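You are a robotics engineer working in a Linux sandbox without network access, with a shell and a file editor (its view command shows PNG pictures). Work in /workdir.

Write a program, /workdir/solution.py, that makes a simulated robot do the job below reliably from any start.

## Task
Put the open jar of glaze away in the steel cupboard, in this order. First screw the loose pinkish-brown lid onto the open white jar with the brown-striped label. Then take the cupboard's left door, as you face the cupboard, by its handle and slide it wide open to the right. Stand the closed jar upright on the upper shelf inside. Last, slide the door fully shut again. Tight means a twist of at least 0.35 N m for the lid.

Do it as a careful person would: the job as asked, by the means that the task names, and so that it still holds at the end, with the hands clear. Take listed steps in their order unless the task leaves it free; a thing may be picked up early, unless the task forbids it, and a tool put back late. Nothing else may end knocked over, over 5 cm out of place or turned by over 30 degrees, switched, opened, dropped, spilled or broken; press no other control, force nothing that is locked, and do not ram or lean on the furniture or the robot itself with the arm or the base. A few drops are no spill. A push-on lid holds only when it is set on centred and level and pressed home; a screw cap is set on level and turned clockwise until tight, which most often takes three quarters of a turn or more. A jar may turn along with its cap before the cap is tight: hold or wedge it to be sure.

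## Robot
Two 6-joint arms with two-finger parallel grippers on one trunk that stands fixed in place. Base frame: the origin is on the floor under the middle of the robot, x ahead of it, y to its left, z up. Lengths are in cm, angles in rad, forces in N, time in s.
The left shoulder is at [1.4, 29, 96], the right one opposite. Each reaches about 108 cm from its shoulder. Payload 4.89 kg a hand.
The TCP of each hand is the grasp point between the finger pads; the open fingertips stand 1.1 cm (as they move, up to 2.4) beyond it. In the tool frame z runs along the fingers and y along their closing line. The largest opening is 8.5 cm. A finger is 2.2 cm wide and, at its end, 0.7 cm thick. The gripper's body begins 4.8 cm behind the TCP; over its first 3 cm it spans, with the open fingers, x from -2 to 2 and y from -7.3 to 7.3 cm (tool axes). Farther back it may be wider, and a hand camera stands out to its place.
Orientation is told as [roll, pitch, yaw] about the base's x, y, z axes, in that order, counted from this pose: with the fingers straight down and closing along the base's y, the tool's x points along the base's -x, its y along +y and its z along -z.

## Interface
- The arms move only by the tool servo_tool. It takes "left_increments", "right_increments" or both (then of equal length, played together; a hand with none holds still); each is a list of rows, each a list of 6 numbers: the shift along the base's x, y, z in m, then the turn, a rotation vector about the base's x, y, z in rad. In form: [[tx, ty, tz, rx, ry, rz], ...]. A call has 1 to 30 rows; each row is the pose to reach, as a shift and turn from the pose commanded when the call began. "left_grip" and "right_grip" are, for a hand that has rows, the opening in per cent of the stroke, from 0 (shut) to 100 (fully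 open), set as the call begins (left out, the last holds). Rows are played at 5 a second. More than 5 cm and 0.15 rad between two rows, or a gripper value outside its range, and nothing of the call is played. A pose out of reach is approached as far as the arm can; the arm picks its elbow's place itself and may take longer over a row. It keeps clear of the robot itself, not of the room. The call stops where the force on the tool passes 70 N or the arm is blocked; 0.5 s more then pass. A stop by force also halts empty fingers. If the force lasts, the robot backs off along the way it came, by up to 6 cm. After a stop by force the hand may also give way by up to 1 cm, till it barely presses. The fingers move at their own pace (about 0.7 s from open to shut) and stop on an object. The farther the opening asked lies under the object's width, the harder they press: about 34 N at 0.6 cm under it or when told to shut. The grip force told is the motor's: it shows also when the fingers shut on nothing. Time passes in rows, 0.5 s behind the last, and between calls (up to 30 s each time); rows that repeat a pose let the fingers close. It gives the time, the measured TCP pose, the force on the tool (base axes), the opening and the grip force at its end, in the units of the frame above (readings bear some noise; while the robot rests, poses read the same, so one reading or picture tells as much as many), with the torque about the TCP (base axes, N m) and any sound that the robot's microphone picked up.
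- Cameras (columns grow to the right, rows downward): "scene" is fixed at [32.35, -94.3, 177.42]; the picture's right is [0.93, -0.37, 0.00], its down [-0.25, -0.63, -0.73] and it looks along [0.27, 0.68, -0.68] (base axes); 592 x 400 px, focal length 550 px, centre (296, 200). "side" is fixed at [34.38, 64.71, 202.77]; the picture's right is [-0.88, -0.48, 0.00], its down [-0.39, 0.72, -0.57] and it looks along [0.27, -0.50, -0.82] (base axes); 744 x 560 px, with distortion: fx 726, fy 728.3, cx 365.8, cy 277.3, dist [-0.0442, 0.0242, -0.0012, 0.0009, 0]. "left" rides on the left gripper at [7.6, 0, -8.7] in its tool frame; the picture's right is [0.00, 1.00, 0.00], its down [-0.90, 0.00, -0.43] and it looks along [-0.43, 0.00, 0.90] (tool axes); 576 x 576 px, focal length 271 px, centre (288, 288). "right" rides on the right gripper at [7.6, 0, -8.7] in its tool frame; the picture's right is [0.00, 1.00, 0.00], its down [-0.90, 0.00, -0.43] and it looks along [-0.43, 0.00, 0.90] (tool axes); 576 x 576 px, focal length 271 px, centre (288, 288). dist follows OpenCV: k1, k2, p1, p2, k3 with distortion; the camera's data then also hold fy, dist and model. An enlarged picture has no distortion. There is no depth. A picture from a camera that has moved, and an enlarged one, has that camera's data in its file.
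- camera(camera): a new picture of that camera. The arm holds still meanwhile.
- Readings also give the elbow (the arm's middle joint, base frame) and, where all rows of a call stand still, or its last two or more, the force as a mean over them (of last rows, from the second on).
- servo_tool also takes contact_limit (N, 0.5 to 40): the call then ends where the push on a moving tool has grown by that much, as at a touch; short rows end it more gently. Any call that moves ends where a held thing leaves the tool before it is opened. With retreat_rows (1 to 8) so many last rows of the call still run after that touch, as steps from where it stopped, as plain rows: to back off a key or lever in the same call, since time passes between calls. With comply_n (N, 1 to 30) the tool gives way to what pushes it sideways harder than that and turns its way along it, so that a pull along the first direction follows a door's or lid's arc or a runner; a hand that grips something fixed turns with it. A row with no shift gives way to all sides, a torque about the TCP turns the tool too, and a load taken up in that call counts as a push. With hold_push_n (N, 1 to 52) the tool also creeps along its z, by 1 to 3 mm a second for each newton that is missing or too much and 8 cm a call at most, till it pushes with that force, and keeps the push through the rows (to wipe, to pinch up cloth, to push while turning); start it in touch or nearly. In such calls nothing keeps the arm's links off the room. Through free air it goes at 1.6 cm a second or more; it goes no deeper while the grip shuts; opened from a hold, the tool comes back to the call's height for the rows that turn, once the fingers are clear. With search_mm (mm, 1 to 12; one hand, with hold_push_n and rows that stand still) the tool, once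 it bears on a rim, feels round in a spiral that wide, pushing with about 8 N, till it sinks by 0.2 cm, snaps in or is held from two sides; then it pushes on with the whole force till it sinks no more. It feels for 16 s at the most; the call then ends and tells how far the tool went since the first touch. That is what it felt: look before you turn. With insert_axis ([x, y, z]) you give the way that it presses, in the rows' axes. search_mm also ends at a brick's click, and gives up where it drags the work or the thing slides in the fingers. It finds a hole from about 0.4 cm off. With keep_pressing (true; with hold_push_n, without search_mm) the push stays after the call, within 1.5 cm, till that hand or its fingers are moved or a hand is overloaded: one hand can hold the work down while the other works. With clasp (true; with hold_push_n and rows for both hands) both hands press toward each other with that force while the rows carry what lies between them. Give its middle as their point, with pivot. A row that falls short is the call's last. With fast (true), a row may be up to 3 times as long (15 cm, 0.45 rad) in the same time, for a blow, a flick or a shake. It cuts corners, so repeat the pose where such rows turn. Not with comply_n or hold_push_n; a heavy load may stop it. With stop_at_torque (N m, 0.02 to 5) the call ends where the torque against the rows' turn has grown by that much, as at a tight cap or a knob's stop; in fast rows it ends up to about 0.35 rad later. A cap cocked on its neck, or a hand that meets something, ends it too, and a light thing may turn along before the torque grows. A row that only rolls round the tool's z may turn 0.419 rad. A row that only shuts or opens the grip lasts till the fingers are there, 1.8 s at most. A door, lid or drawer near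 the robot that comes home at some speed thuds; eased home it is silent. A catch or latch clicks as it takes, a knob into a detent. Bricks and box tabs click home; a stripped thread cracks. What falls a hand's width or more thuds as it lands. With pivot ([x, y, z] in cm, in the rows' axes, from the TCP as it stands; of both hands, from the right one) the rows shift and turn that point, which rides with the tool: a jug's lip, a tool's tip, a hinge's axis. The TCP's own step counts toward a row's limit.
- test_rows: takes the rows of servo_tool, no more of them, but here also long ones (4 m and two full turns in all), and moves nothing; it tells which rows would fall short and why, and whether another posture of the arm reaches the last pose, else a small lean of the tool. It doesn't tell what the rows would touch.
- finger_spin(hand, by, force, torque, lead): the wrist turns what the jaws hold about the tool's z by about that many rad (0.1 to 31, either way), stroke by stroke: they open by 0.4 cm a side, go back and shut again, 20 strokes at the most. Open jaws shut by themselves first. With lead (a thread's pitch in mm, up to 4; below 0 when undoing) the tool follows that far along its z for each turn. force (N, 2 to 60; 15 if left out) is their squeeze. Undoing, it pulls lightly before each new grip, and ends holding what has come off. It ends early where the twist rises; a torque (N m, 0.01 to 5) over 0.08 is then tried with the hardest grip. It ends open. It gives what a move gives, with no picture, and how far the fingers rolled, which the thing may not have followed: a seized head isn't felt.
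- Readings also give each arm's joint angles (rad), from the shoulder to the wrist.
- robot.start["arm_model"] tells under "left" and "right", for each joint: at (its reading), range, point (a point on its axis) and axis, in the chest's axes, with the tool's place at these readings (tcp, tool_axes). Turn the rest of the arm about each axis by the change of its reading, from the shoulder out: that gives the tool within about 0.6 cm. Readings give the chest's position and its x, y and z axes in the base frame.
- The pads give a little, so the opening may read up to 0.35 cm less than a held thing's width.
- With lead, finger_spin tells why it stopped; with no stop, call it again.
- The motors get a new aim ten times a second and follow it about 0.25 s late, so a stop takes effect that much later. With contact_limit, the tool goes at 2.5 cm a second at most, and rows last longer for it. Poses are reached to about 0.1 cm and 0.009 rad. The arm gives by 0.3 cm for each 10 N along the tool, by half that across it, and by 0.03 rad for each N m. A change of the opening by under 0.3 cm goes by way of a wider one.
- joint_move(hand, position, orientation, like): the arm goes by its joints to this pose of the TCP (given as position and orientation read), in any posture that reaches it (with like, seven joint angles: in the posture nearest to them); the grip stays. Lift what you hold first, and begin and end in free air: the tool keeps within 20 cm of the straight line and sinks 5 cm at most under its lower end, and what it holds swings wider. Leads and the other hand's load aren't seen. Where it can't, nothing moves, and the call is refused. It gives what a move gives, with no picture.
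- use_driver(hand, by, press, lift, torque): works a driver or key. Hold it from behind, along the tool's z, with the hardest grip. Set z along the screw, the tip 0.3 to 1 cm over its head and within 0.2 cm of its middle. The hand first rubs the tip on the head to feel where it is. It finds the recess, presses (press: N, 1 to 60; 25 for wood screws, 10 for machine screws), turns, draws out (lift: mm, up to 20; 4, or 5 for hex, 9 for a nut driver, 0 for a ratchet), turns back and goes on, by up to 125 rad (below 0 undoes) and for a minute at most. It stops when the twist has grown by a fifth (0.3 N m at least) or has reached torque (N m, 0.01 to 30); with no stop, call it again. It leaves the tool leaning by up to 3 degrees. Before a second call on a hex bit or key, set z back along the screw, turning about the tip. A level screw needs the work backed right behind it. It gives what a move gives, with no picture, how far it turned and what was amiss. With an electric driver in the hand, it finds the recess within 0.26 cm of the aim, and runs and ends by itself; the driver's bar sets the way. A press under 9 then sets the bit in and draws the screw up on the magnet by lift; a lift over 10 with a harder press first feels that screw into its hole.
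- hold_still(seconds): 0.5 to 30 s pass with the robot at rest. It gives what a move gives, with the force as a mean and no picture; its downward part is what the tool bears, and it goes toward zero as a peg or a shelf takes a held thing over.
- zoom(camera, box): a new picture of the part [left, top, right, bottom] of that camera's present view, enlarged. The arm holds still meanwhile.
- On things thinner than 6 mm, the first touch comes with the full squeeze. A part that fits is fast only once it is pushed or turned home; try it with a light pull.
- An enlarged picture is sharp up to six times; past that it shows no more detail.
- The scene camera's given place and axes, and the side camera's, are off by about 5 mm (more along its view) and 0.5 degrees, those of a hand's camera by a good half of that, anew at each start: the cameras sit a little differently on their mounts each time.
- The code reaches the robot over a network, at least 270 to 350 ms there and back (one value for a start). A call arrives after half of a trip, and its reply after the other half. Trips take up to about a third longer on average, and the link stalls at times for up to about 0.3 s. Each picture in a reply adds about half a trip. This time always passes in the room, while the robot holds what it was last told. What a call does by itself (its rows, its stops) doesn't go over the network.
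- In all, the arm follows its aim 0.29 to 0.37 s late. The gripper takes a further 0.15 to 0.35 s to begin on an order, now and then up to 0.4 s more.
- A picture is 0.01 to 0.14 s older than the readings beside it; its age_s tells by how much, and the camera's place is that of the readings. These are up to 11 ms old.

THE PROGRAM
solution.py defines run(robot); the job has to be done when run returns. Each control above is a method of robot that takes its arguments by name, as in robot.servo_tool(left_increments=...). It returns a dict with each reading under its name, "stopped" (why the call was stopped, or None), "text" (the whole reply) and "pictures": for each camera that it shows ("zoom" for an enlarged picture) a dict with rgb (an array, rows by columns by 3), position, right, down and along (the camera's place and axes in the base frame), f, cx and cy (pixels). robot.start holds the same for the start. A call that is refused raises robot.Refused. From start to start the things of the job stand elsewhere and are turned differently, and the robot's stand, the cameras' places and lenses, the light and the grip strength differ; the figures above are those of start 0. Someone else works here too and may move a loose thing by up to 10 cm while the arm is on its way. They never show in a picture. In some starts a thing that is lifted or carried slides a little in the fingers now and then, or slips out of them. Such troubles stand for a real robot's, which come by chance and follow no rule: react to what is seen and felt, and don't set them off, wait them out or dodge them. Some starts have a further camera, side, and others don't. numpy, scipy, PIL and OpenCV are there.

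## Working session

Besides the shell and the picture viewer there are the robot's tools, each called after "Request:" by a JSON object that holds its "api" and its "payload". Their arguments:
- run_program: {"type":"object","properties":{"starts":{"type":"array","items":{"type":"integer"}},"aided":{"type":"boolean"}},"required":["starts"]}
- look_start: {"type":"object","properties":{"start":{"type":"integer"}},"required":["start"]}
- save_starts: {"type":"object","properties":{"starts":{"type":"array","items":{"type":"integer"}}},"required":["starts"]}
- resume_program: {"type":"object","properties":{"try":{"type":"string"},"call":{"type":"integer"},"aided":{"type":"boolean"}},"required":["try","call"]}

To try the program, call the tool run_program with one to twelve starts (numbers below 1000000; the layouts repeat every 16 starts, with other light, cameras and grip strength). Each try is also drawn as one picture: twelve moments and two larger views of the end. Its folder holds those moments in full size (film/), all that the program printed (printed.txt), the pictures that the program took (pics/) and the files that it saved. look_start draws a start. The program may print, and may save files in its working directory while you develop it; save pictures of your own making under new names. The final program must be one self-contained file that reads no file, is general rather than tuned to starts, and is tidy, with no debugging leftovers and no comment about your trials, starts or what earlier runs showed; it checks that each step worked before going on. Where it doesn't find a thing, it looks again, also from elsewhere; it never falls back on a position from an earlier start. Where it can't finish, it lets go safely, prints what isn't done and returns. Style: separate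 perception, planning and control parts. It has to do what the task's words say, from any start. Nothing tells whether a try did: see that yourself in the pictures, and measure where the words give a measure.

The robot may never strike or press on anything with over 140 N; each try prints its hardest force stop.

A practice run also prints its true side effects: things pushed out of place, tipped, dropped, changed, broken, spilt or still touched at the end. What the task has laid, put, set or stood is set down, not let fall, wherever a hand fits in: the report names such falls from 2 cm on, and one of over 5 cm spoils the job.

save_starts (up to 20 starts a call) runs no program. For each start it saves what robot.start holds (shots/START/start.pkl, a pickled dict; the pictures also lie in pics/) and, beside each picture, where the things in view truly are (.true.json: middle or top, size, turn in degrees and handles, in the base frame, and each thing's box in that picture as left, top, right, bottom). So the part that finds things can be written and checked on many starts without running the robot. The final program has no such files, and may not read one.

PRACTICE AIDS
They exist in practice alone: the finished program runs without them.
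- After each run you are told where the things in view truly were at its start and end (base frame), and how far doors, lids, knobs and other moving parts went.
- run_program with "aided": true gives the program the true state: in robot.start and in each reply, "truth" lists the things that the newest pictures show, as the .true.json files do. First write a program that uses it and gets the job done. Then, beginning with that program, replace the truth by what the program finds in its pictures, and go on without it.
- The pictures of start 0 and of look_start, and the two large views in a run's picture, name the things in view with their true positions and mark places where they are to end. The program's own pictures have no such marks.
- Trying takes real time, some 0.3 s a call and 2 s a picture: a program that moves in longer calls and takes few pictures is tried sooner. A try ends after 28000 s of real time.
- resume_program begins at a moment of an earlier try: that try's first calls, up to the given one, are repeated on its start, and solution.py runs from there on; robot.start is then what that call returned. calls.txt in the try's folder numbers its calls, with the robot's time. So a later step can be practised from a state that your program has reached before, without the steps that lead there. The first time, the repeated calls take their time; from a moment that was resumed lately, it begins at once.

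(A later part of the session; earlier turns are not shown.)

```bash
cd /workdir/dev && cat p2b_route.py p2c_plans.py
```

```text
REST = np.array([-0.9, -0.5, 1.7, 1.2, math.pi / 2, 0.0])
JOINT_WEIGHTS = np.array([1.0, 1.0, 0.7, 0.4, 0.35, 0.15])


def joint_distance(first, second):
    return np.linalg.norm((first - second) * JOINT_WEIGHTS, axis=-1)


def joint_line(start, end, step=0.025):
    return np.linspace(start, end, 2 + int(joint_distance(start, end) / step))


class Router:
    """Finds a clear way through an arm's joint space: two trees grow toward each other."""

    MARGIN, ATTEMPTS = 4.0, 1200

    def __init__(self, room, arm, start, goal, opening, load=()):
        self.arm, self.gaps = arm, lambda joints: room.clearance(arm, joints, opening, load)
        self.ends = np.array([np.clip(start, arm.low, arm.high), goal])
        self.end_gaps = self.gaps(self.ends)
        self.random = np.random.default_rng(0)

    def corners(self):
        """The joint angles at the corners of the way, or None."""
        start, goal = self.ends
        if self._clear(start, goal):
            return [start, goal]
        trees = [[[start]], [[goal]]]
        for attempt in range(self.ATTEMPTS):
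            grown, other = trees[attempt % 2], trees[1 - attempt % 2]
            aim = (start + (goal - start) * self.random.random()
                   + self.random.normal(size=6) * (0.3 + min(1.0, attempt / 400)))
            branch = min(grown, key=lambda way: joint_distance(way[-1], aim))
            stride = self.random.uniform(0.1, 0.5) / joint_distance(branch[-1], aim)
            corner = branch[-1] + (aim - branch[-1]) * min(1.0, stride)
            if not self._clear(branch[-1], corner):
                continue
            grown.append(branch + [corner])
            meeting = min(other, key=lambda way: joint_distance(way[-1], corner))
            if self._clear(corner, meeting[-1]):
                way = grown[-1] + meeting[::-1]
                return self._shortened(way[::-1] if attempt % 2 else way)
        return None

    def _clear(self, start, end):
        """Whether a straight joint move keeps the margin, which is less near a tight end."""
        line = joint_line(start, end)
        if not self.arm.allows(line):
            return False
        needed = np.full(len(line), self.MARGIN)
        for joints, gap in zip(self.ends, self.end_gaps):
            needed = np.minimum(needed, gap - 0.3 + 8.0 * joint_distance(line, joints))
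        return bool(np.all(self.gaps(line) >= needed))

    def _shortened(self, way):
        for _ in range(40):
            if len(way) < 3:
                break
            i, j = sorted(self.random.choice(len(way) - 1, 2, replace=False))
            first, second = (way[k] + (way[k + 1] - way[k]) * self.random.random() for k in (i, j))
            if self._clear(first, second):
                way = way[:i + 1] + [first, second] + way[j + 1:]
        return way


LID_OPENING, HANDLE_OPENING = 7.85, 4.0
LID_LIFT, LID_SEAT_Z = 15.0, 10.5
JAR_GRIP_Z = 7.0
SCREW_STROKE = 5.4
SHELF_DEPTH = SHELF_U + 8.0


@dataclass(frozen=True)
class Plan:
    """The tool's key poses in a step: in to the grip, on with the thing, out without it."""

    way_in: list
    way_on: list
    way_out: list = ()
    opening: float = FULL_OPENING
    joints: np.ndarray = None
    score: float = 0.0

    @property
    def grip(self):
        return self.way_in[-1]

    def shifted(self, shift):
        ways = ("way_in", "way_on", "way_out")
        return replace(self, **{way: [pose.shifted(shift) for pose in getattr(self, way)] for way in ways})


@dataclass(frozen=True)
class Load:
    """A thing in the hand, as it stood while the tool had a certain pose."""

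    thing: Thing
    grip: Pose

    @property
    def balls(self):
        """Balls in tool axes that cover the thing."""
        thing, radius = self.thing, min(1.3, self.thing.height / 2)
        heights = np.linspace(radius, thing.height - radius, math.ceil(thing.height / 4))
        centres = [thing.foot + z * UP + (thing.radius - radius) * level(angle)
                   for z in heights for angle in np.arange(8) * math.tau / 8]
        return [(*centre, radius) for centre in self.grip.inner(centres)]

    def tool_for(self, foot, swing=0.0):
        """The tool's pose when it has brought the thing's foot to a place and swung it round."""
        return self.grip.turned(swing, self.thing.foot).shifted(foot - self.thing.foot)

    def thing_at(self, tool):
        return self.thing.at(tool.outer(self.grip.inner(self.thing.foot)))


def ranked(plans):
    return sorted(filter(None, plans), key=lambda plan: -plan.score)


def best_plan(plans):
    return next(iter(ranked(plans)), None)


class Planner:
    """Picks, for one arm, the clearest of many ways to do each step; None if there is none."""

    LEAST_GAP, AMPLE_GAP = 0.6, 3.0
    HANDY_REACH = 78.0

    def __init__(self, arm, room):
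        self.arm, self.room = arm, room

    def survey(self, v):
        """Four poses in front of the top from which the hand camera sees it around v."""
        cupboard = self.room.cupboard
        axes = tool_axes(cupboard.heading, 1.06, math.pi)
        places = np.array([(-3, v - 14, 128), (-3, v, 129), (-4, v + 14, 127), (4, v + 3, 120)])
        plans = []
        for back in (0.0, 4.0, 8.0, 12.0, 16.0):
            poses = [Pose(point, axes) for point in cupboard.outer(places - (back, 0, back / 2))]
            plans.append(self._rated(Plan(poses, []), self.room, cost=0.2 * back))
        return best_plan(plans)

    def lid_pick(self, lid, jar):
        """Take the lid from above, leaning if need be, so that it can be set on the jar."""
        plans = []
        for heading, lean in itertools.product(np.arange(24) * math.tau / 24, (0.0, 0.25, 0.5, 0.7)):
            grip = Pose(lid.top + 0.3 * UP, tool_axes(heading, math.pi / 2 - lean)).backed(0.25 + 0.7 * lean)
            entry = grip.backed(LID_LIFT / math.cos(lean))
            plan = Plan([entry, grip.backed(3.5), grip], [grip.shifted(UP), entry], (), LID_OPENING)
            plans.append(self._rated(plan, self.room.without(lid), Load(lid, grip), 1.5 * lean))
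        return next((plan for plan in ranked(plans) if self.lid_setting(Load(lid, plan.grip), jar)), None)

    def lid_setting(self, load, jar):
        """Hold the lid beside the jar's mouth, where both can be seen, and then set it on."""
        lean = math.acos(min(1.0, -load.grip.axes[2, 2]))
        plans = []
        for swing in np.linspace(-1.5, 1.5, 11):
            seat = load.tool_for(jar.foot + LID_SEAT_Z * UP, swing)
            entry = seat.shifted(4.5 * UP - (4.0 + 5.0 * lean) * level(seat.heading))
            plan = Plan([entry], [seat.shifted(2.5 * UP), seat], [seat.backed(5.0)], LID_OPENING)
            plans.append(self._rated(plan, self.room.without(jar).without(LID), load, 0.5 * abs(swing)))
        return best_plan(plans)

    def screwing(self, jar):
        """Take the lid on the jar from above, with the wrist wound back for a whole stroke."""
        plans = []
        for heading in np.arange(36) * math.tau / 36:
            grip = Pose(jar.top + 0.55 * UP, tool_axes(heading, math.pi / 2))
            stroke = [grip.turned(-angle, jar.foot) for angle in np.linspace(0, SCREW_STROKE, 5)]
            plan = Plan([grip.backed(4.0), grip], stroke, [stroke[-1].backed(4.0)], LID_OPENING)
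            plans.append(self._rated(plan, self.room.without(jar), least_elbow=0.45))
        return best_plan(plans)

    def staging(self, jar):
        """Bring the jar, barely lifted, to a free place that is handy."""
        for foot in self._free_places(jar):
            plans = []
            for plan, cost in self._side_grips(jar):
                load, shift = Load(jar, plan.grip), foot - jar.foot
                way_on = [plan.grip.shifted(step) for step in (1.5 * UP, shift + 1.5 * UP, shift)]
                plan = replace(plan, way_on=way_on, way_out=plan.shifted(shift).way_in[-2::-1])
                plans.append(self._rated(plan, self.room.without(jar), load, cost))
            if any(plans) and Planner(self.arm, self.room.having(jar.at(foot))).handy(jar.at(foot)):
                return best_plan(plans)
        return None

    def handy(self, jar):
        """Whether the jar can be closed where it stands and be put away from there."""
        lid, cleared = self.room.things.get("lid"), Planner(self.arm, self.room.without(LID))
        return bool(cleared.screwing(COVERED_JAR.at(jar.foot)) and (not lid or self.lid_pick(lid, jar))
                    and cleared.shelving(CLOSED_JAR.at(jar.foot)))

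    def shelving(self, jar):
        """Carry the jar off the top, down before the open door and onto the shelf."""
        cupboard = self.room.cupboard
        room = replace(self.room.without(jar), door=DOOR_TRAVEL)
        picks = []
        for plan, cost in self._side_grips(jar):
            lifted, ahead = plan.grip.shifted(3.0 * UP), at_height(plan.grip.axes[:, 2], 0.0)
            back = (cupboard.inner(jar.foot)[0] + 7.0) / (ahead @ cupboard.axes[:, 0])
            way_on = [lifted, lifted.shifted(-back * ahead)]
            picks.append(self._rated(replace(plan, way_on=way_on), room, Load(jar, plan.grip), cost))
        slants = (-0.15, -0.3, -0.45, -0.6, 0.3, 0.5)
        plans = []
        for pick, slant, v in itertools.product(ranked(picks)[:6], slants, (-25, -30, -35)):
            swing = math.remainder(cupboard.heading + slant - pick.grip.heading, math.tau)
            foot = cupboard.outer((SHELF_DEPTH, v, SHELF_Z))
            outward = -(SHELF_DEPTH + 7.0) * level(cupboard.heading + slant / 2) / math.cos(slant / 2)
            feet = [at_height(foot + outward, TOP_Z + 3.0), at_height(foot + outward, SHELF_Z + 12.0),
                    foot + 3.5 * UP + 0.6 * outward, foot + 3.5 * UP, foot]
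            load = Load(jar, pick.grip)
            way_on = pick.way_on + [load.tool_for(place, swing) for place in feet]
            way_out = [way_on[-1].backed(7.5), way_on[-1].backed(7.5).shifted(0.6 * outward)]
            cost = self.AMPLE_GAP - pick.score + 0.5 * abs(slant) + 0.02 * abs(v + 27)
            plans.append(self._rated(replace(pick, way_on=way_on, way_out=way_out), room, load, cost))
        return best_plan(plans)

    def sliding(self, travel):
        """Take the door by its handle and slide it till it stands that far open."""
        cupboard = self.room.cupboard
        room = replace(self.room, door=0.0, handle=False)
        plans = []
        for slant, pitch in itertools.product((0.0, -0.2, 0.2), (0.5, 0.65, 0.8, 0.95)):
            axes = tool_axes(cupboard.heading + slant, pitch, math.pi)
            grip, end = (Pose(cupboard.outer(HANDLE - (0, door, 0)), axes).backed(0.3)
                         for door in (self.room.door, travel))
            outward = -7.0 * cupboard.axes[:, 0]
            plan = Plan([grip.shifted(outward), grip], [end], [end.shifted(outward)], HANDLE_OPENING)
            plans.append(self._rated(plan, room, cost=0.5 * abs(slant) + pitch))
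        return best_plan(plans)

    def _free_places(self, thing):
        """Places near the top's front with room for the hand around a thing, the best first."""
        grid = itertools.product(range(6, 20, 2), range(-66, -20, 3), [TOP_Z])
        feet = self.room.cupboard.outer(list(grid))
        gaps = self.room.without(thing).distance(feet + 2.0 * UP, leeway=20.0)
        reaches = np.linalg.norm((feet - self.arm.base)[:, :2], axis=1)
        merits = (np.minimum(gaps, 12.0) - 1.5 * np.maximum(reaches - self.HANDY_REACH, 0)
                  - 0.1 * np.linalg.norm(feet - thing.foot, axis=1))
        return [feet[index] for index in np.argsort(-merits)[:20] if gaps[index] > thing.radius + 2]

    def _side_grips(self, jar):
        for slant, pitch in itertools.product(np.linspace(-1.2, 1.2, 17), (0.35, 0.45)):
            heading = self.room.cupboard.heading + slant
            grip = Pose(jar.foot + JAR_GRIP_Z * UP - 0.4 * level(heading), tool_axes(heading, pitch))
            entry = Pose(at_height(grip.backed(15.0).point, TOP_Z + 19.0), grip.axes)
            yield Plan([entry, grip.backed(7.5), grip], []), 0.5 * abs(slant)

    def _rated(self, plan, room, load=None, cost=0.0, least_elbow=0.0):
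        """The plan with its first joint angles and its score, or None if it cannot be followed."""
        ways = [plan.way_in, [plan.grip, *plan.way_on], [[plan.grip, *plan.way_on][-1], *plan.way_out]]
        runs = [way[:1] + interpolate(way, 2.0, 0.15) for way in ways]
        joints = self.arm.solve(sum(runs, []))
        if joints is None or joints[:, ELBOW].min() < least_elbow:
            return None
        parts = np.split(joints, np.cumsum([len(run) for run in runs[:2]]))
        gap = min(room.clearance(self.arm, part, plan.opening, balls).min()
                  for part, balls in zip(parts, ((), load.balls if load else (), ())))
        strain = sum(max(0.0, 0.8 - joints[:, joint].min()) for joint in (ELBOW, WRIST))
        score = min(gap, self.AMPLE_GAP) - 2.0 * strain - cost
        return replace(plan, joints=joints[0], score=score) if gap >= self.LEAST_GAP else None
```

```bash
cd /workdir/dev && cat p3_control.py p4_job.py
```

```text
# ----------------------------------------------------------------------------
# Control: paths become robot calls
# ----------------------------------------------------------------------------

class Body:
    """The link to the robot and its latest readings."""

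    def __init__(self, robot):
        self.robot = robot
        self.readings = dict(robot.start)

    def call(self, control, **arguments):
        try:
            reply = getattr(self.robot, control)(**arguments)
        except self.robot.Refused as refusal:
            raise Setback(f"the robot refused a call: {refusal}") from refusal
        self.readings.update(reply)
        return reply

    def picture(self, camera):
        return self.call("camera", camera=camera)["pictures"][camera]


class Hand:
    """Moves one arm and reads its senses."""

    ROWS, ROW_TURN = 28, 0.11
    TOUCHED, TWISTED, PARTED = "force on the tool changed", "torque grew", "left the tool"

    def __init__(self, body, name):
        self.body, self.name = body, name
        self.arm = Arm(name, body.robot.start)

    def _reading(self, name):
        return np.array(self.body.readings[f"{self.name}_{name}"], float)

    @property
    def pose(self):
        axes = Rotation.from_euler("xyz", self._reading("orientation")).as_matrix() @ FINGERS_DOWN
        return Pose(self._reading("position"), axes)

    @property
    def joints(self):
        return np.delete(self._reading("joint angles"), 2)

    @property
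    def force(self):
        return self._reading("wrist_force")

    @property
    def torque(self):
        return self._reading("wrist_torque")

    @property
    def opening(self):
        return float(self._reading("width"))

    def servo(self, rows, opening=None, awaited=None, **options):
        """Play rows; tell whether the awaited stop came. Any other stop is a setback."""
        options[f"{self.name}_increments"] = np.array(rows).tolist()
        if opening is not None:
            options[f"{self.name}_grip"] = 100 * min(opening / FULL_OPENING, 1.0)
        stopped = self.body.call("servo_tool", **options)["stopped"]
        return bool(stopped) and expect(awaited and awaited in stopped, stopped)

    def play(self, poses, **options):
        """Take the tool through poses, one a row."""
        origin, poses = self.pose, [*poses, poses[-1]]
        for first in range(0, len(poses), self.ROWS):
            part = poses[first:first + self.ROWS]
            rows = [[*(pose.point - origin.point) / 100, *turn_between(origin.axes, pose.axes)]
                    for pose in part]
            if self.servo(rows, **options):
                return True
            origin = part[-1]
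        return False

    def glide(self, poses, step=2.5, **options):
        """Move in straight lines through poses, by a step in each row."""
        return self.play(interpolate([self.pose, *poses], step, self.ROW_TURN), **options)

    def feel(self, poses, step=0.5, limit=5.0):
        """Move slowly through poses; tell whether something was touched."""
        return self.glide(poses, step, awaited=self.TOUCHED, contact_limit=limit)

    def set_opening(self, opening):
        self.play([self.pose] * 5, opening=opening)

    def follow(self, corners):
        """Move along straight lines in joint space."""
        joints = np.concatenate([joint_line(*pair, 0.004) for pair in zip(corners, corners[1:])])
        poses = self.arm.poses(joints)
        points = np.array([pose.point for pose in poses])
        axes = Rotation.from_matrix([pose.axes for pose in poses])
        shares = np.max([np.linalg.norm(np.diff(points, axis=0), axis=1) / 3.5,
                         (axes[1:] * axes[:-1].inv()).magnitude() / 0.1,
                         np.abs(np.diff(joints, axis=0)).max(axis=1) / 0.14], axis=0)
        rows = np.searchsorted(np.cumsum(shares), np.arange(1, shares.sum()))
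        self.play(interpolate([self.pose, poses[0]]) + [poses[row] for row in rows] + poses[-1:])

    def twist(self, angles, torque, **options):
        """Roll clockwise, to an angle in each row; tell whether the torque grew by that much."""
        rows = np.outer(angles, [0, 0, 0, *self.pose.axes[:, 2]])
        return self.servo(rows, awaited=self.TWISTED, stop_at_torque=torque, **options)

    def search_down(self):
        """Feel round on a rim, pushing lightly, till what is held sinks home."""
        self.play([self.pose] * 4, hold_push_n=8.0, search_mm=6.0, insert_axis=[0, 0, -1])

    def press(self, force):
        """Go down, in touch with something, till the push on it is about that force."""
        for _ in range(6):
            missing = force - self.force[2]
            if abs(missing) > 2.0:
                self.glide([self.pose.shifted(-0.04 * missing * UP)], 0.3)


# ----------------------------------------------------------------------------
# The job: the steps, their checks and the way back from a setback
# ----------------------------------------------------------------------------

GRIP_WIDTHS = {"lid": 6.44, "jar": 7.52, "handle": 1.12}
SEATING_PUSH, SEATING_TORQUE = 24.0, 0.14
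HOLDING_PUSH, TIGHT_TORQUE = 60.0, 0.45


class Job:
    """Does the steps in their order with the arm that is nearer to the work."""

    TRIES = 5

    def __init__(self, robot):
        self.body = Body(robot)
        self.hands = [Hand(self.body, name) for name in ("left", "right")]
        self.eyes = {hand: Eye(hand) for hand in self.hands}
        self.hand = self.eye = self.room = self.load = None
        self.opening = FULL_OPENING
        self.way_back = []
        self.surveys = 0

    @property
    def planner(self):
        return Planner(self.hand.arm, self.room)

    @property
    def jar(self):
        return self.room.things["jar"]

    def run(self):
        steps = {"find the cupboard": self.find_cupboard,
                 "screw the lid on tight": self.close_jar,
                 "slide the door open": self.open_door,
                 "stand the jar on the shelf": self.shelve_jar,
                 "slide the door shut": self.shut_door}
        for name, step in list(steps.items()):
            if not self.attempt(name, step):
                self.give_up()
                print("Not done:", ", ".join(steps))
                return
            del steps[name]
        print("The jar is closed and put away, and the door is shut.")

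    def attempt(self, name, step):
        for tries in range(self.TRIES):
            try:
                if tries:
                    self.recover()
                step(again=tries > 0)
                return True
            except Setback as setback:
                print(f"Could not {name}: {setback}.")
        return False

    # Looking

    def find_cupboard(self, again):
        pictures = dict(self.body.robot.start["pictures"])
        if again:
            for hand in self.hands:
                hand.glide([Pose(hand.pose.point, turn((0, 1, 0), -0.2) @ hand.pose.axes)])
            pictures = {camera: self.body.picture(camera) for camera in pictures}
        cupboard, score = fit_cupboard([View(picture) for picture in pictures.values()])
        expect(score > 0.2, "its edges do not show in the pictures")
        work = cupboard.outer((0, -TOP_WIDTH / 3, TOP_Z))
        worker, idle = sorted(self.hands, key=lambda hand: np.linalg.norm(hand.arm.base - work))
        room = Room(cupboard, Clutter(), parked=worker.arm.balls(worker.joints, FULL_OPENING))
        way = Router(room, idle.arm, idle.joints, REST, FULL_OPENING).corners()
        idle.follow(expect(way, "the idle arm has no clear way to its rest"))
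        self.room = replace(room, parked=idle.arm.balls(idle.joints, FULL_OPENING))
        self.hand, self.eye = worker, self.eyes[worker]

    def survey(self):
        """Look over the top from four places, which differ from one survey to the next."""
        v = (-45.0, -55.0, -35.0, -70.0)[self.surveys % 4]
        plan = expect(self.planner.survey(v), "no place to look at the top from")
        self.travel(plan)
        shots = [self.eye.shot()]
        for pose in plan.way_in[1:]:
            self.hand.glide([pose], 3.5)
            shots.append(self.eye.shot())
        if not self.surveys:
            self.eye.calibrate(shots)
        views = [self.eye.view(shots[index]) for index in (1, 0, 2, 3)]
        if not self.surveys:
            self.room = replace(self.room, cupboard=fit_cupboard(views, self.room.cupboard)[0])
        self.surveys += 1
        cupboard = self.room.cupboard
        jar = find_on_top(views, OPEN_JAR, cupboard) or find_on_top(views, CLOSED_JAR, cupboard)
        things = [expect(jar, "the jar is not in sight")]
        if jar.ring is JAR_MOUTH and not self.load:
            things.append(expect(find_on_top(views, LID, cupboard), "the lid is not in sight"))
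        self.room = replace(self.room, things={thing.name: thing for thing in things},
                            clutter=Clutter(*find_clutter(views, cupboard, things)))

    def look_at(self, thing):
        """Find a thing again from close by and give its shift since it was last seen."""
        seen = expect(find_near(self.eye.view(), thing), f"the {thing.name} is not where it was")
        self.room = self.room.having(seen)
        return seen.foot - thing.foot

    # Moving and handling

    def travel(self, plan):
        """Go through free air to where a plan begins."""
        hand, balls = self.hand, self.load.balls if self.load else ()
        way = Router(self.room, hand.arm, hand.joints, plan.joints, hand.opening, balls).corners()
        hand.follow(expect(way, "the arm has no clear way"))
        if not self.load and abs(hand.opening - plan.opening) > 0.3:
            hand.set_opening(plan.opening)
        self.opening = plan.opening

    def approach(self, name, make_plan):
        """Go in to the grip of a thing, looking at it on the way; plan anew if it has moved."""
        for _ in range(3):
            plan = expect(make_plan(), f"the arm cannot get at the {name}")
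            self.travel(plan)
            for number in range(len(plan.way_in) - 1):
                if number:
                    self.hand.glide([plan.way_in[number]], 2.0)
                shift = self.look_at(self.room.things[name])
                if np.linalg.norm(shift) > 0.9:
                    self.hand.glide(plan.way_in[number::-1], 2.0)
                    break
                plan = plan.shifted(shift)
            else:
                expect(not self.hand.feel(plan.way_in[-2:]), f"the hand met something on its way to the {name}")
                return plan
        raise Setback(f"the {name} keeps moving")

    def grip(self, name):
        self.hand.set_opening(0.0)
        expect(self.holds(name), f"the fingers shut to {self.hand.opening} cm, not on the {name}")

    def holds(self, name):
        return abs(self.hand.opening - GRIP_WIDTHS[name]) < 0.4

    def release(self):
        self.hand.set_opening(self.opening)
        if self.load:
            self.room = self.room.having(self.load.thing_at(self.hand.pose))
        self.load, self.way_back = None, []

    def take(self, name, make_plan):
        plan = self.approach(name, make_plan)
        self.grip(name)
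        self.load, self.way_back = Load(self.room.things[name], plan.grip), [plan.grip]
        self.room = self.room.without(self.load.thing)
        return plan

    def carry(self, poses, step):
        for pose in poses:
            self.hand.glide([pose], step)
            self.way_back.append(pose)
            name = self.load.thing.name
            expect(self.holds(name), f"the {name} has left the fingers")

    def set_down(self, pose):
        """Lower the load till it is borne; tell how far over the planned pose that is."""
        touched = self.hand.feel([pose.shifted(0.5 * UP)], limit=3.0)
        touched = touched or self.hand.feel([pose.shifted(-2.0 * UP)], 0.15, 3.0)
        expect(touched, f"nothing bears the {self.load.thing.name}")
        return self.hand.pose.point[2] - pose.point[2]

    def move_jar(self, make_plan, step):
        """Take the jar, stand it at the end of the plan's way and see that it stands there."""
        plan = self.take("jar", make_plan)
        self.carry(plan.way_on[:-1], step)
        expect(self.set_down(plan.way_on[-1]) < 2.5, "the jar met something over its place")
        jar = self.load.thing_at(plan.way_on[-1])
        self.release()
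        self.hand.glide(plan.way_out[:1], 1.5)
        self.look_at(jar)
        self.hand.glide(plan.way_out)

    # The lid

    def close_jar(self, again):
        self.survey()
        if self.load and not self.planner.lid_setting(self.load, self.jar):
            self.put_back()
        if not self.load:
            self.make_jar_handy()
        if self.jar.ring is JAR_MOUTH:
            self.set_lid_on()
            self.make_jar_handy()
        self.screw_lid_down()
        self.tighten_lid()

    def make_jar_handy(self):
        if not self.planner.handy(self.jar):
            self.move_jar(lambda: self.planner.staging(self.jar), 1.2)

    def set_lid_on(self):
        if not self.load:
            plan = self.take("lid", lambda: self.planner.lid_pick(self.room.things["lid"], self.jar))
            self.carry(plan.way_on, 2.0)
        for _ in range(3):
            plan = expect(self.planner.lid_setting(self.load, self.jar), "the lid cannot get to the jar")
            self.travel(plan)
            shift = self.look_at(self.jar)
            if np.linalg.norm(shift) < 0.9:
                break
        above, seat = plan.shifted(shift).way_on
        self.hand.glide([above], 1.5)
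        if self.set_down(seat) > 0.35:
            self.hand.search_down()
        height = self.hand.pose.point[2] - seat.point[2]
        expect(abs(height) < 0.4, f"the lid came to rest {height:.1f} cm over its seat")
        self.release()
        self.room = self.room.without(LID).having(COVERED_JAR.at(self.jar.foot))
        self.hand.glide(plan.shifted(shift).way_out)

    def screw_lid_down(self):
        """Turn the lid, stroke by stroke and pushing it down, till it takes the jar along."""
        for _ in range(3):
            self.approach("jar", lambda: self.planner.screwing(self.jar))
            self.grip("lid")
            angles = np.linspace(-0.4, SCREW_STROKE, 30).clip(0.0)
            seated = self.hand.twist(angles, SEATING_TORQUE, hold_push_n=SEATING_PUSH)
            self.hand.play([self.hand.pose] * 5, hold_push_n=2.0)
            self.release()
            self.hand.glide([self.hand.pose.backed(4.0)])
            if seated:
                self.room = self.room.having(CLOSED_JAR.at(self.jar.foot))
                return
        raise Setback("the lid turns without getting tight")

    def tighten_lid(self):
        """Turn the lid with the fingertips on its top, so that the push holds the jar."""
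        hand = self.hand
        self.look_at(self.jar)
        unwound = hand.arm.poses(np.append(hand.joints[:-1], hand.joints[-1].clip(-1.9, 1.9)))[0]
        touch = Pose(self.jar.top + fingertip_reach(4.0) * UP, tool_axes(unwound.heading, math.pi / 2))
        hand.glide([touch.backed(1.5)], opening=4.0)
        expect(hand.feel([touch.backed(-0.6)], 0.15, 4.0), "the fingertips do not meet the lid")
        height = hand.pose.point[2] - touch.point[2]
        hand.press(HOLDING_PUSH)
        tight = False
        for _ in range(4):
            tight = tight or hand.twist([0.06, 0.12, 0.18, 0.24, 0.24], 1.0) or hand.torque[2] >= TIGHT_TORQUE
        torque = hand.torque[2]
        hand.glide([touch.backed(4.5)], 0.6, awaited=hand.PARTED)
        hand.glide([touch.backed(4.5)])
        expect(tight, f"the twist only rose to {torque} N m")
        expect(height < 0.25, f"the lid stands {height:.1f} cm too high")

    # The cupboard

    def slide_door(self, travel):
        """Slide the door by its handle till it stops, which should be at that travel."""
        hand, along = self.hand, -self.room.cupboard.axes[:, 1]
        plan = expect(self.planner.sliding(travel), "the arm cannot get at the door's handle")
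        self.travel(plan)
        expect(not hand.feel([plan.grip]), "the hand met something on its way to the handle")
        self.grip("handle")
        start, end, door = hand.pose, plan.way_on[-1], self.room.door
        onward = along * (1 if travel else -1)
        try:
            hand.glide([end.shifted(-1.5 * onward)], 2.0)
            stopped = hand.feel([end.shifted(2.0 * onward)], 0.1, 8.0)
        finally:
            self.room = replace(self.room, door=door + (hand.pose.point - start.point) @ along)
        expect(self.holds("handle"), "the handle has left the fingers")
        expect(stopped and abs(self.room.door - travel) < 1.0, f"the door stands {self.room.door:.1f} cm open")
        self.release()
        hand.glide([hand.pose.shifted(plan.way_out[0].point - end.point)])

    def open_door(self, again):
        self.slide_door(DOOR_TRAVEL)

    def shut_door(self, again):
        self.slide_door(0.0)

    def shelve_jar(self, again):
        if again:
            self.survey()
        self.make_jar_handy()
        self.move_jar(lambda: self.planner.shelving(self.jar), 2.0)

    # Setbacks

    def put_back(self):
        """Take the load back along its way and set it down where it stood."""
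        first, *later = self.way_back
        self.hand.glide([*later[::-1], first.shifted(UP)], 1.5)
        self.set_down(first)
        self.release()
        self.back_off()

    def back_off(self):
        """Draw the hand back along its fingers if that gets it into the clear."""
        hand = self.hand
        poses = [hand.pose.backed(distance) for distance in (0.0, 4.0, 8.0)]
        solved = [hand.arm.solve([pose]) for pose in poses]
        gaps = [-math.inf if joints is None else self.room.clearance(hand.arm, joints, hand.opening)[0]
                for joints in solved]
        hand.glide([poses[np.argmax(np.minimum(gaps, Router.MARGIN))]], 1.5)

    def recover(self):
        """Get the hand free and into the clear; only a lid that is held well stays in it."""
        if self.hand is None:
            return
        if not (self.load and self.holds(self.load.thing.name)):
            self.load = None
            self.release()
        elif self.load.thing.name == "jar":
            self.put_back()
        self.back_off()

    def give_up(self):
        try:
            self.recover()
            if self.load:
                self.put_back()
        except Setback as setback:
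            print(f"Could not let go: {setback}.")


def run(robot):
    Job(robot).run()
```

```bash
cd /workdir/dev && cat p1a_view.py p1b_cupboard.py p1c_rings.py p1d_clutter.py p1e_eye.py
```

```text
# ----------------------------------------------------------------------------
# Perception: pictures become places
# ----------------------------------------------------------------------------

class View:
    """A picture with its camera."""

    def __init__(self, picture, place=None):
        self.rgb = np.asarray(picture["rgb"], np.float32)
        axes = np.column_stack([picture[name] for name in ("right", "down", "along")])
        self.frame = Pose(np.array(picture["position"] if place is None else place), axes)
        self.focal = np.array([picture["f"], picture.get("fy") or picture["f"]])
        self.centre = np.array([picture["cx"], picture["cy"]]) - 0.5
        self.lens = picture.get("dist")

    def project(self, points):
        """The pixels of points; those behind the camera land far outside the picture."""
        local = self.frame.inner(points)
        flat = np.where(local[..., 2:] > 1.0, local[..., :2] / np.maximum(local[..., 2:], 1.0), 9.0)
        return self._distorted(np.clip(flat, -9.0, 9.0)) * self.focal + self.centre

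    def on_plane(self, pixels, z):
        """The points at height z that show in these pixels."""
        flat = seen = (np.asarray(pixels, float) - self.centre) / self.focal
        for _ in range(4):
            flat = flat + seen - self._distorted(flat)
        rays = np.concatenate([flat, np.ones_like(flat[..., :1])], axis=-1) @ self.frame.axes.T
        return self.frame.point + rays * (z - self.frame.point[2]) / np.minimum(rays[..., 2:], -1e-3)

    def sample(self, points, image=None, outside=np.nan):
        """The values of the picture, or of an image made from it, at points."""
        return look_up(self.rgb if image is None else image, self.project(points), outside)

    def _distorted(self, flat):
        if self.lens is None:
            return flat
        k1, k2, p1, p2, k3 = self.lens
        x, y = flat[..., 0], flat[..., 1]
        square = np.minimum(x * x + y * y, 1.0)
        gain = 1 + square * (k1 + square * (k2 + square * k3))
        return np.stack([x * gain + 2 * p1 * x * y + p2 * (square + 2 * x * x),
                         y * gain + 2 * p2 * x * y + p1 * (square + 2 * y * y)], axis=-1)


def look_up(image, pixels, outside):
    """An image's values at pixels, which come in rows and columns."""
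    grid = pixels.astype(np.float32).reshape(-1, pixels.shape[-2], 2)
    values = cv2.remap(image, grid, None, cv2.INTER_LINEAR, borderValue=(outside,) * 4)
    return values.reshape(pixels.shape[:-1] + image.shape[2:])


def blurred(image, sigma):
    return cv2.GaussianBlur(image, (0, 0), sigma)


def slopes(image):
    """An image's change along its rows and down its columns."""
    return (cv2.Sobel(image, cv2.CV_32F, 1, 0, scale=0.125),
            cv2.Sobel(image, cv2.CV_32F, 0, 1, scale=0.125))


def edge_field(view, tolerance):
    """Two channels that tell how clear the edge in each pixel is and how it runs."""
    across, down = slopes(blurred(np.log(view.rgb.mean(axis=-1) + 30.0), 0.8))
    doubled = np.dstack([across ** 2 - down ** 2, 2 * across * down])
    return blurred(doubled / (across ** 2 + down ** 2 + 0.012 ** 2)[..., None], tolerance)


def climb(scores, start, steps):
    """Hill climbing on ever finer grids: the best of the rows that scores rates, and its score."""
    offsets = np.array(list(itertools.product(range(-2, 3), repeat=len(start))))
    for step in steps:
        candidates = start + step * offsets
        rated = scores(candidates)
        start = candidates[rated.argmax()]
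    return start, rated.max()


def camera_offset(view, tool):
    """How far a hand camera sits from its given place (tool axes), told by the open fingers."""
    side, pad, back, tip = FINGER_OUTLINE
    edges = [((side, pad + 0.1, tip), (side, back - 0.1, tip), (0, 0, 1)),
             ((0.9, pad, tip), (-0.4, pad, tip), (0, 0, 1)),
             ((-side, pad, tip - 0.6), (-side, pad, tip - 3.3), (0, -1, 0)),
             ((side, back, tip - 0.1), (side, back, tip - 0.6), (0, 1, 0))]
    lines = [(np.linspace(first, last, 12), 0.04 * np.array(outward)) for first, last, outward in edges]
    outside = np.concatenate([line + outward for line, outward in lines])
    inside = np.concatenate([line - outward for line, outward in lines])
    outside, inside = (np.concatenate([half, half * (1, -1, 1)]) for half in (outside, inside))
    offset, grey = np.zeros(3), view.rgb.mean(axis=-1)
    for sigma, steps in ((4.0, (0.3, 0.2, 0.1)), (1.0, (0.05, 0.03, 0.02, 0.01, 0.005))):
        def contrast(offsets, image=blurred(grey, sigma)):
            bright, dark = (view.sample(tool.outer(points - offsets[:, None]), image, 0.0)
                            for points in (outside, inside))
            return (bright - dark).mean(axis=1)

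        offset, _ = climb(contrast, offset, steps)
    return offset


def cupboard_edges():
    """Short strokes (first and last points) along the straight edges of the shut cupboard."""
    far, seam = -TOP_WIDTH, POST_V[1] - DOOR_WIDTH
    lines = [((0, 0, z), (0, far, z), 30) for z in (TOP_Z, APRON_Z)]
    lines += [((0, v, TOP_Z), (TOP_DEPTH, v, TOP_Z), 20) for v in (0, far)]
    lines += [((TOP_DEPTH, 0, TOP_Z), (TOP_DEPTH, far, TOP_Z), 20),
              ((FRONT_U, POST_V[1], SILL_Z), (FRONT_U, far - POST_V[1], SILL_Z), 15)]
    lines += [((FRONT_U, v, SILL_Z), (FRONT_U, v, LINTEL_Z - 4), 14)
              for v in (*POST_V, seam, far - POST_V[0], far - POST_V[1])]
    points = [np.linspace(start, end, count + 1) for start, end, count in lines]
    return (np.concatenate([line[:-1] for line in points]),
            np.concatenate([line[1:] for line in points]))


def edge_scores(views, tolerance, strokes):
    """A function that tells how well the strokes fit the views with the cupboard at some places.

    A place is the middle of the front edge and, scaled to about as many cm, the heading.
    """
    fields = [edge_field(view, tolerance) for view in views]
    u, v, z = np.moveaxis(np.stack(strokes) + (0, TOP_WIDTH / 2, 0), -1, 0)

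    def scores(places):
        x, y, heading = (places / (1, 1, TOP_DEPTH)).T[:, :, None, None]
        points = np.stack([x + u * np.cos(heading) - v * np.sin(heading),
                           y + u * np.sin(heading) + v * np.cos(heading), z + 0 * x], axis=-1)
        total = 0.0
        for view, edges in zip(views, fields):
            first, last = np.moveaxis(view.project(points), 1, 0)
            doubled = 2 * np.arctan2(*(last - first).T[::-1]).T
            seen = look_up(edges, (first + last) / 2, 0.0)
            total -= (seen[..., 0] * np.cos(doubled) + seen[..., 1] * np.sin(doubled)).mean(axis=1)
        return total / len(views)

    return scores


def front_guesses(view):
    """Rows of places that would put the top's front edge on a straight line in the view."""
    grey = np.clip(1.5 * view.rgb.mean(axis=-1), 0, 255).astype(np.uint8)
    segments = cv2.createLineSegmentDetector().detect(grey)[0].reshape(-1, 2, 2)
    segments = segments[np.argsort(-np.linalg.norm(segments[:, 1] - segments[:, 0], axis=1))[:60]]
    for first, last in view.on_plane(segments, TOP_Z)[..., :2]:
        length, middle = np.linalg.norm(last - first), (first + last) / 2
        inward = (last - first)[::-1] * (1, -1) / length
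        inward *= np.sign(inward @ middle)
        if 8.0 < length < 1.1 * TOP_WIDTH and 30.0 < inward @ middle < 120.0:
            slides = np.arange(-TOP_WIDTH / 2, TOP_WIDTH / 2, 2.0)[:, None] * inward[::-1] * (-1, 1)
            heading = math.atan2(inward[1], inward[0]) * TOP_DEPTH
            yield np.column_stack([middle + slides, np.full(len(slides), heading)])


def fit_cupboard(views, guess=None):
    """The cupboard's axes, near a guess or anywhere before the robot, and the score of the fit."""
    rough, fine = (edge_scores(views, tolerance, cupboard_edges()) for tolerance in (2.5, 1.0))
    if guess is None:
        rated = [(rough(places), places) for view in views for places in front_guesses(view)]
        rated.sort(key=lambda entry: -entry[0].max())
        starts = [climb(rough, places[scores.argmax()], (1.5, 1.0))[0] for scores, places in rated[:12]]
    else:
        starts = [np.array([*guess.outer((0, -TOP_WIDTH / 2, 0))[:2], guess.heading * TOP_DEPTH])]
    fits = [climb(fine, climb(rough, start, (0.6, 0.4))[0], (0.3, 0.15, 0.05)) for start in starts]
    (x, y, heading), score = max(fits, key=lambda fit: fit[1], default=(np.zeros(3), 0.0))
    middle = floor_pose(x, y, heading / TOP_DEPTH)
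    return middle.shifted(middle.axes[:, 1] * TOP_WIDTH / 2), score


@dataclass(frozen=True)
class Ring:
    """A round top: the mix of log colours in which it stands out, and its edges.

    An edge is a radius, a weight that is positive where the mix grows outward, and a depth:
    where its wall faces the camera, the edge shows that far under the top. Slopes of the mix
    that are under the faint one count for little. A ring that is there scores at least so
    much from near and from far.
    """

    mix: tuple
    edges: tuple
    faint: float
    near_score: float
    far_score: float

    def image(self, view):
        return np.log(view.rgb + 20.0) @ np.float32(self.mix)


LID_RING = Ring(mix=(1.0, -0.8, -0.2), edges=((3.2, -1.0, 1.5),),
                faint=0.15, near_score=0.52, far_score=0.52)
JAR_MOUTH = Ring(mix=(0.3, 0.4, 0.3), edges=((2.61, 0.3, 0.0), (2.61, 0.33, 1.6), (2.86, -0.37, 0.0)),
                 faint=0.4, near_score=0.37, far_score=0.22)


@dataclass(frozen=True)
class Thing:
    """An upright round thing, known by the ring on its top."""

    name: str
    ring: Ring
    radius: float
    height: float
    foot: np.ndarray = None

    @property
    def top(self):
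        return self.foot + self.height * UP

    def at(self, foot):
        return replace(self, foot=foot)


LID = Thing("lid", LID_RING, 3.22, 1.5)
OPEN_JAR = Thing("jar", JAR_MOUTH, 3.78, 11.3)
COVERED_JAR = Thing("jar", LID_RING, 3.78, 11.95)
CLOSED_JAR = Thing("jar", LID_RING, 3.78, 11.65)


def ring_scores(view, ring, plane, grid, cell):
    """How well the ring fits with its middle at each point of a grid on a plane."""
    image, toward = ring.image(view), plane.inner(view.frame.point) - grid

    def directions(depth, side):
        """The way in which the mix grows, where that is toward the camera (1) or away (-1)."""
        flat = view.sample(plane.outer(grid - depth * UP), image)
        slope = np.nan_to_num(slopes(blurred(flat, 0.7)))
        shows = side * (slope[0] * toward[..., 0] + slope[1] * toward[..., 1]) > 0
        return shows * slope / np.sqrt((slope ** 2).sum(axis=0) + (ring.faint * cell) ** 2)

    span = cell * np.arange(-int(3.6 / cell), int(3.6 / cell) + 1)
    offsets = np.meshgrid(span, span)
    radius = np.hypot(*offsets) + 1e-9
    scores, on_top = 0.0, directions(0.0, 1)
    for edge, weight, depth in ring.edges:
        band = np.exp(-((radius - edge) / cell) ** 2)
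        for part, offset in zip(on_top + directions(depth, -1), offsets):
            kernel = weight * band / band.sum() * offset / radius
            scores += cv2.filter2D(part, -1, kernel, borderType=cv2.BORDER_CONSTANT)
    return scores


def best_ring(views, ring, plane, reach, cell, tolerance=0.0):
    """The ring's middle on a plane, within reach of its origin along both axes, and the score."""
    spans = [cell * np.arange(-count, count + 1) for count in (np.add(reach, 4.0) / cell).astype(int)]
    x, y = np.meshgrid(*spans)
    grid = np.dstack([x, y, 0 * x])
    spread = np.ones((1 + 2 * round(tolerance / cell),) * 2)
    scores = np.mean([cv2.dilate(ring_scores(view, ring, plane, grid, cell), spread)
                      for view in views], axis=0)
    scores[(np.abs(x) > reach[0]) | (np.abs(y) > reach[1])] = -1.0
    peak = ndimage.label(scores >= scores.max() - 0.03)[0]
    weights = (scores - scores.max() + 0.03) * (peak == peak.flat[scores.argmax()])
    return plane.outer(np.tensordot(weights, grid, 2) / weights.sum()), float(scores.max())


def pattern(view):
    """The fine pattern of a view in brightness and in colour."""
    logs = np.log(view.rgb + 20.0)
    mixes = np.dstack([logs.mean(axis=-1), 0.5 * (logs[..., 0] - logs[..., 2])])
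    return blurred(mixes, 1.0) - blurred(mixes, 3.0)


def raised_points(views, cupboard):
    """Points (cupboard axes) above the top at which the first view's edges show in the others."""
    def window(first, second):
        return blurred(first[..., 0] * second[..., 0] + first[..., 1] * second[..., 1], 2.2)

    own, *others = map(pattern, views)
    pixels = np.dstack(np.meshgrid(np.arange(own.shape[1]), np.arange(own.shape[0])))
    camera = views[0].frame.point
    rays = (views[0].on_plane(pixels, TOP_Z) - camera) / (TOP_Z - camera[2])
    heights = TOP_Z + np.arange(-6.0, 20.0, 0.5)
    energy = window(own, own)
    best, best_z = np.zeros_like(energy), np.zeros_like(energy)
    for z in heights:
        points = camera + rays * (z - camera[2])
        seen = [view.sample(points, image, 0.0) for view, image in zip(views[1:], others)]
        matches = [2 * window(own, other) / (energy + window(other, other) + 1e-4) for other in seen]
        match = 1.2 * np.mean(matches, axis=0) - 0.2 * np.min(matches, axis=0)
        best_z[match > best] = z
        best = np.maximum(best, match)
    steepness = np.linalg.norm(np.dstack(slopes(own)), axis=-1)
    sure = ((steepness > 0.6 * cv2.dilate(steepness, np.ones((13, 13))))
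            & (best > 0.7) & (best_z > TOP_Z + 1.7) & (best_z < heights[-2]))
    points = cupboard.inner(camera + rays[sure] * (best_z[sure, None] - camera[2]))
    on_top = (points[:, :2] > (1.0, 1.0 - TOP_WIDTH)) & (points[:, :2] < (TOP_DEPTH - 2.0, -1.0))
    return points[on_top.all(axis=1)]


class Eye:
    """A hand camera, whose place on the hand is corrected by the look of the fingers."""

    def __init__(self, hand):
        self.hand = hand
        camera = View(hand.body.robot.start["pictures"][hand.name]).frame
        self.tool_axes = camera.axes.T @ hand.pose.axes
        self.mount = hand.pose.inner(camera.point)

    def shot(self):
        """A new picture with the pose of the tool."""
        picture = self.hand.body.picture(self.hand.name)
        return picture, Pose(self.hand.pose.point, View(picture).frame.axes @ self.tool_axes)

    def view(self, shot=None):
        picture, tool = shot or self.shot()
        return View(picture, tool.outer(self.mount))

    def calibrate(self, shots):
        offsets = [camera_offset(self.view(shot), shot[1]) for shot in shots]
        self.mount = self.mount + np.median(offsets, axis=0)


def find_near(view, thing, reach=13.0):
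    """The thing as it stands within reach of where it was, or None."""
    rough, _ = best_ring([view], thing.ring, Pose(thing.top, np.eye(3)), (reach, reach), 0.1)
    top, score = best_ring([view], thing.ring, Pose(rough, np.eye(3)), (0.5, 0.5), 0.05)
    return thing.at(top - thing.height * UP) if score >= thing.ring.near_score else None


def find_on_top(views, thing, cupboard):
    """The thing as it stands anywhere on the cupboard's top, or None."""
    reach = np.array([TOP_DEPTH, TOP_WIDTH]) / 2
    middle = Pose(cupboard.outer((reach[0], -reach[1], TOP_Z + thing.height)), cupboard.axes)
    top, score = best_ring(views, thing.ring, middle, reach, 0.12, 0.12)
    return thing.at(at_height(top, TOP_Z)) if score >= thing.ring.far_score else None


def find_clutter(views, cupboard, things):
    """The points of everything on the top but these things, and the depth that the work needs."""
    points = raised_points(views, cupboard)
    feet = cupboard.inner([thing.foot for thing in things])
    for thing, foot in zip(things, feet):
        points = points[np.linalg.norm((points - foot)[:, :2], axis=1) > 1.5 * thing.radius]
    return points, max(feet[:, 0].max(), 18.0) + 14.0
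```

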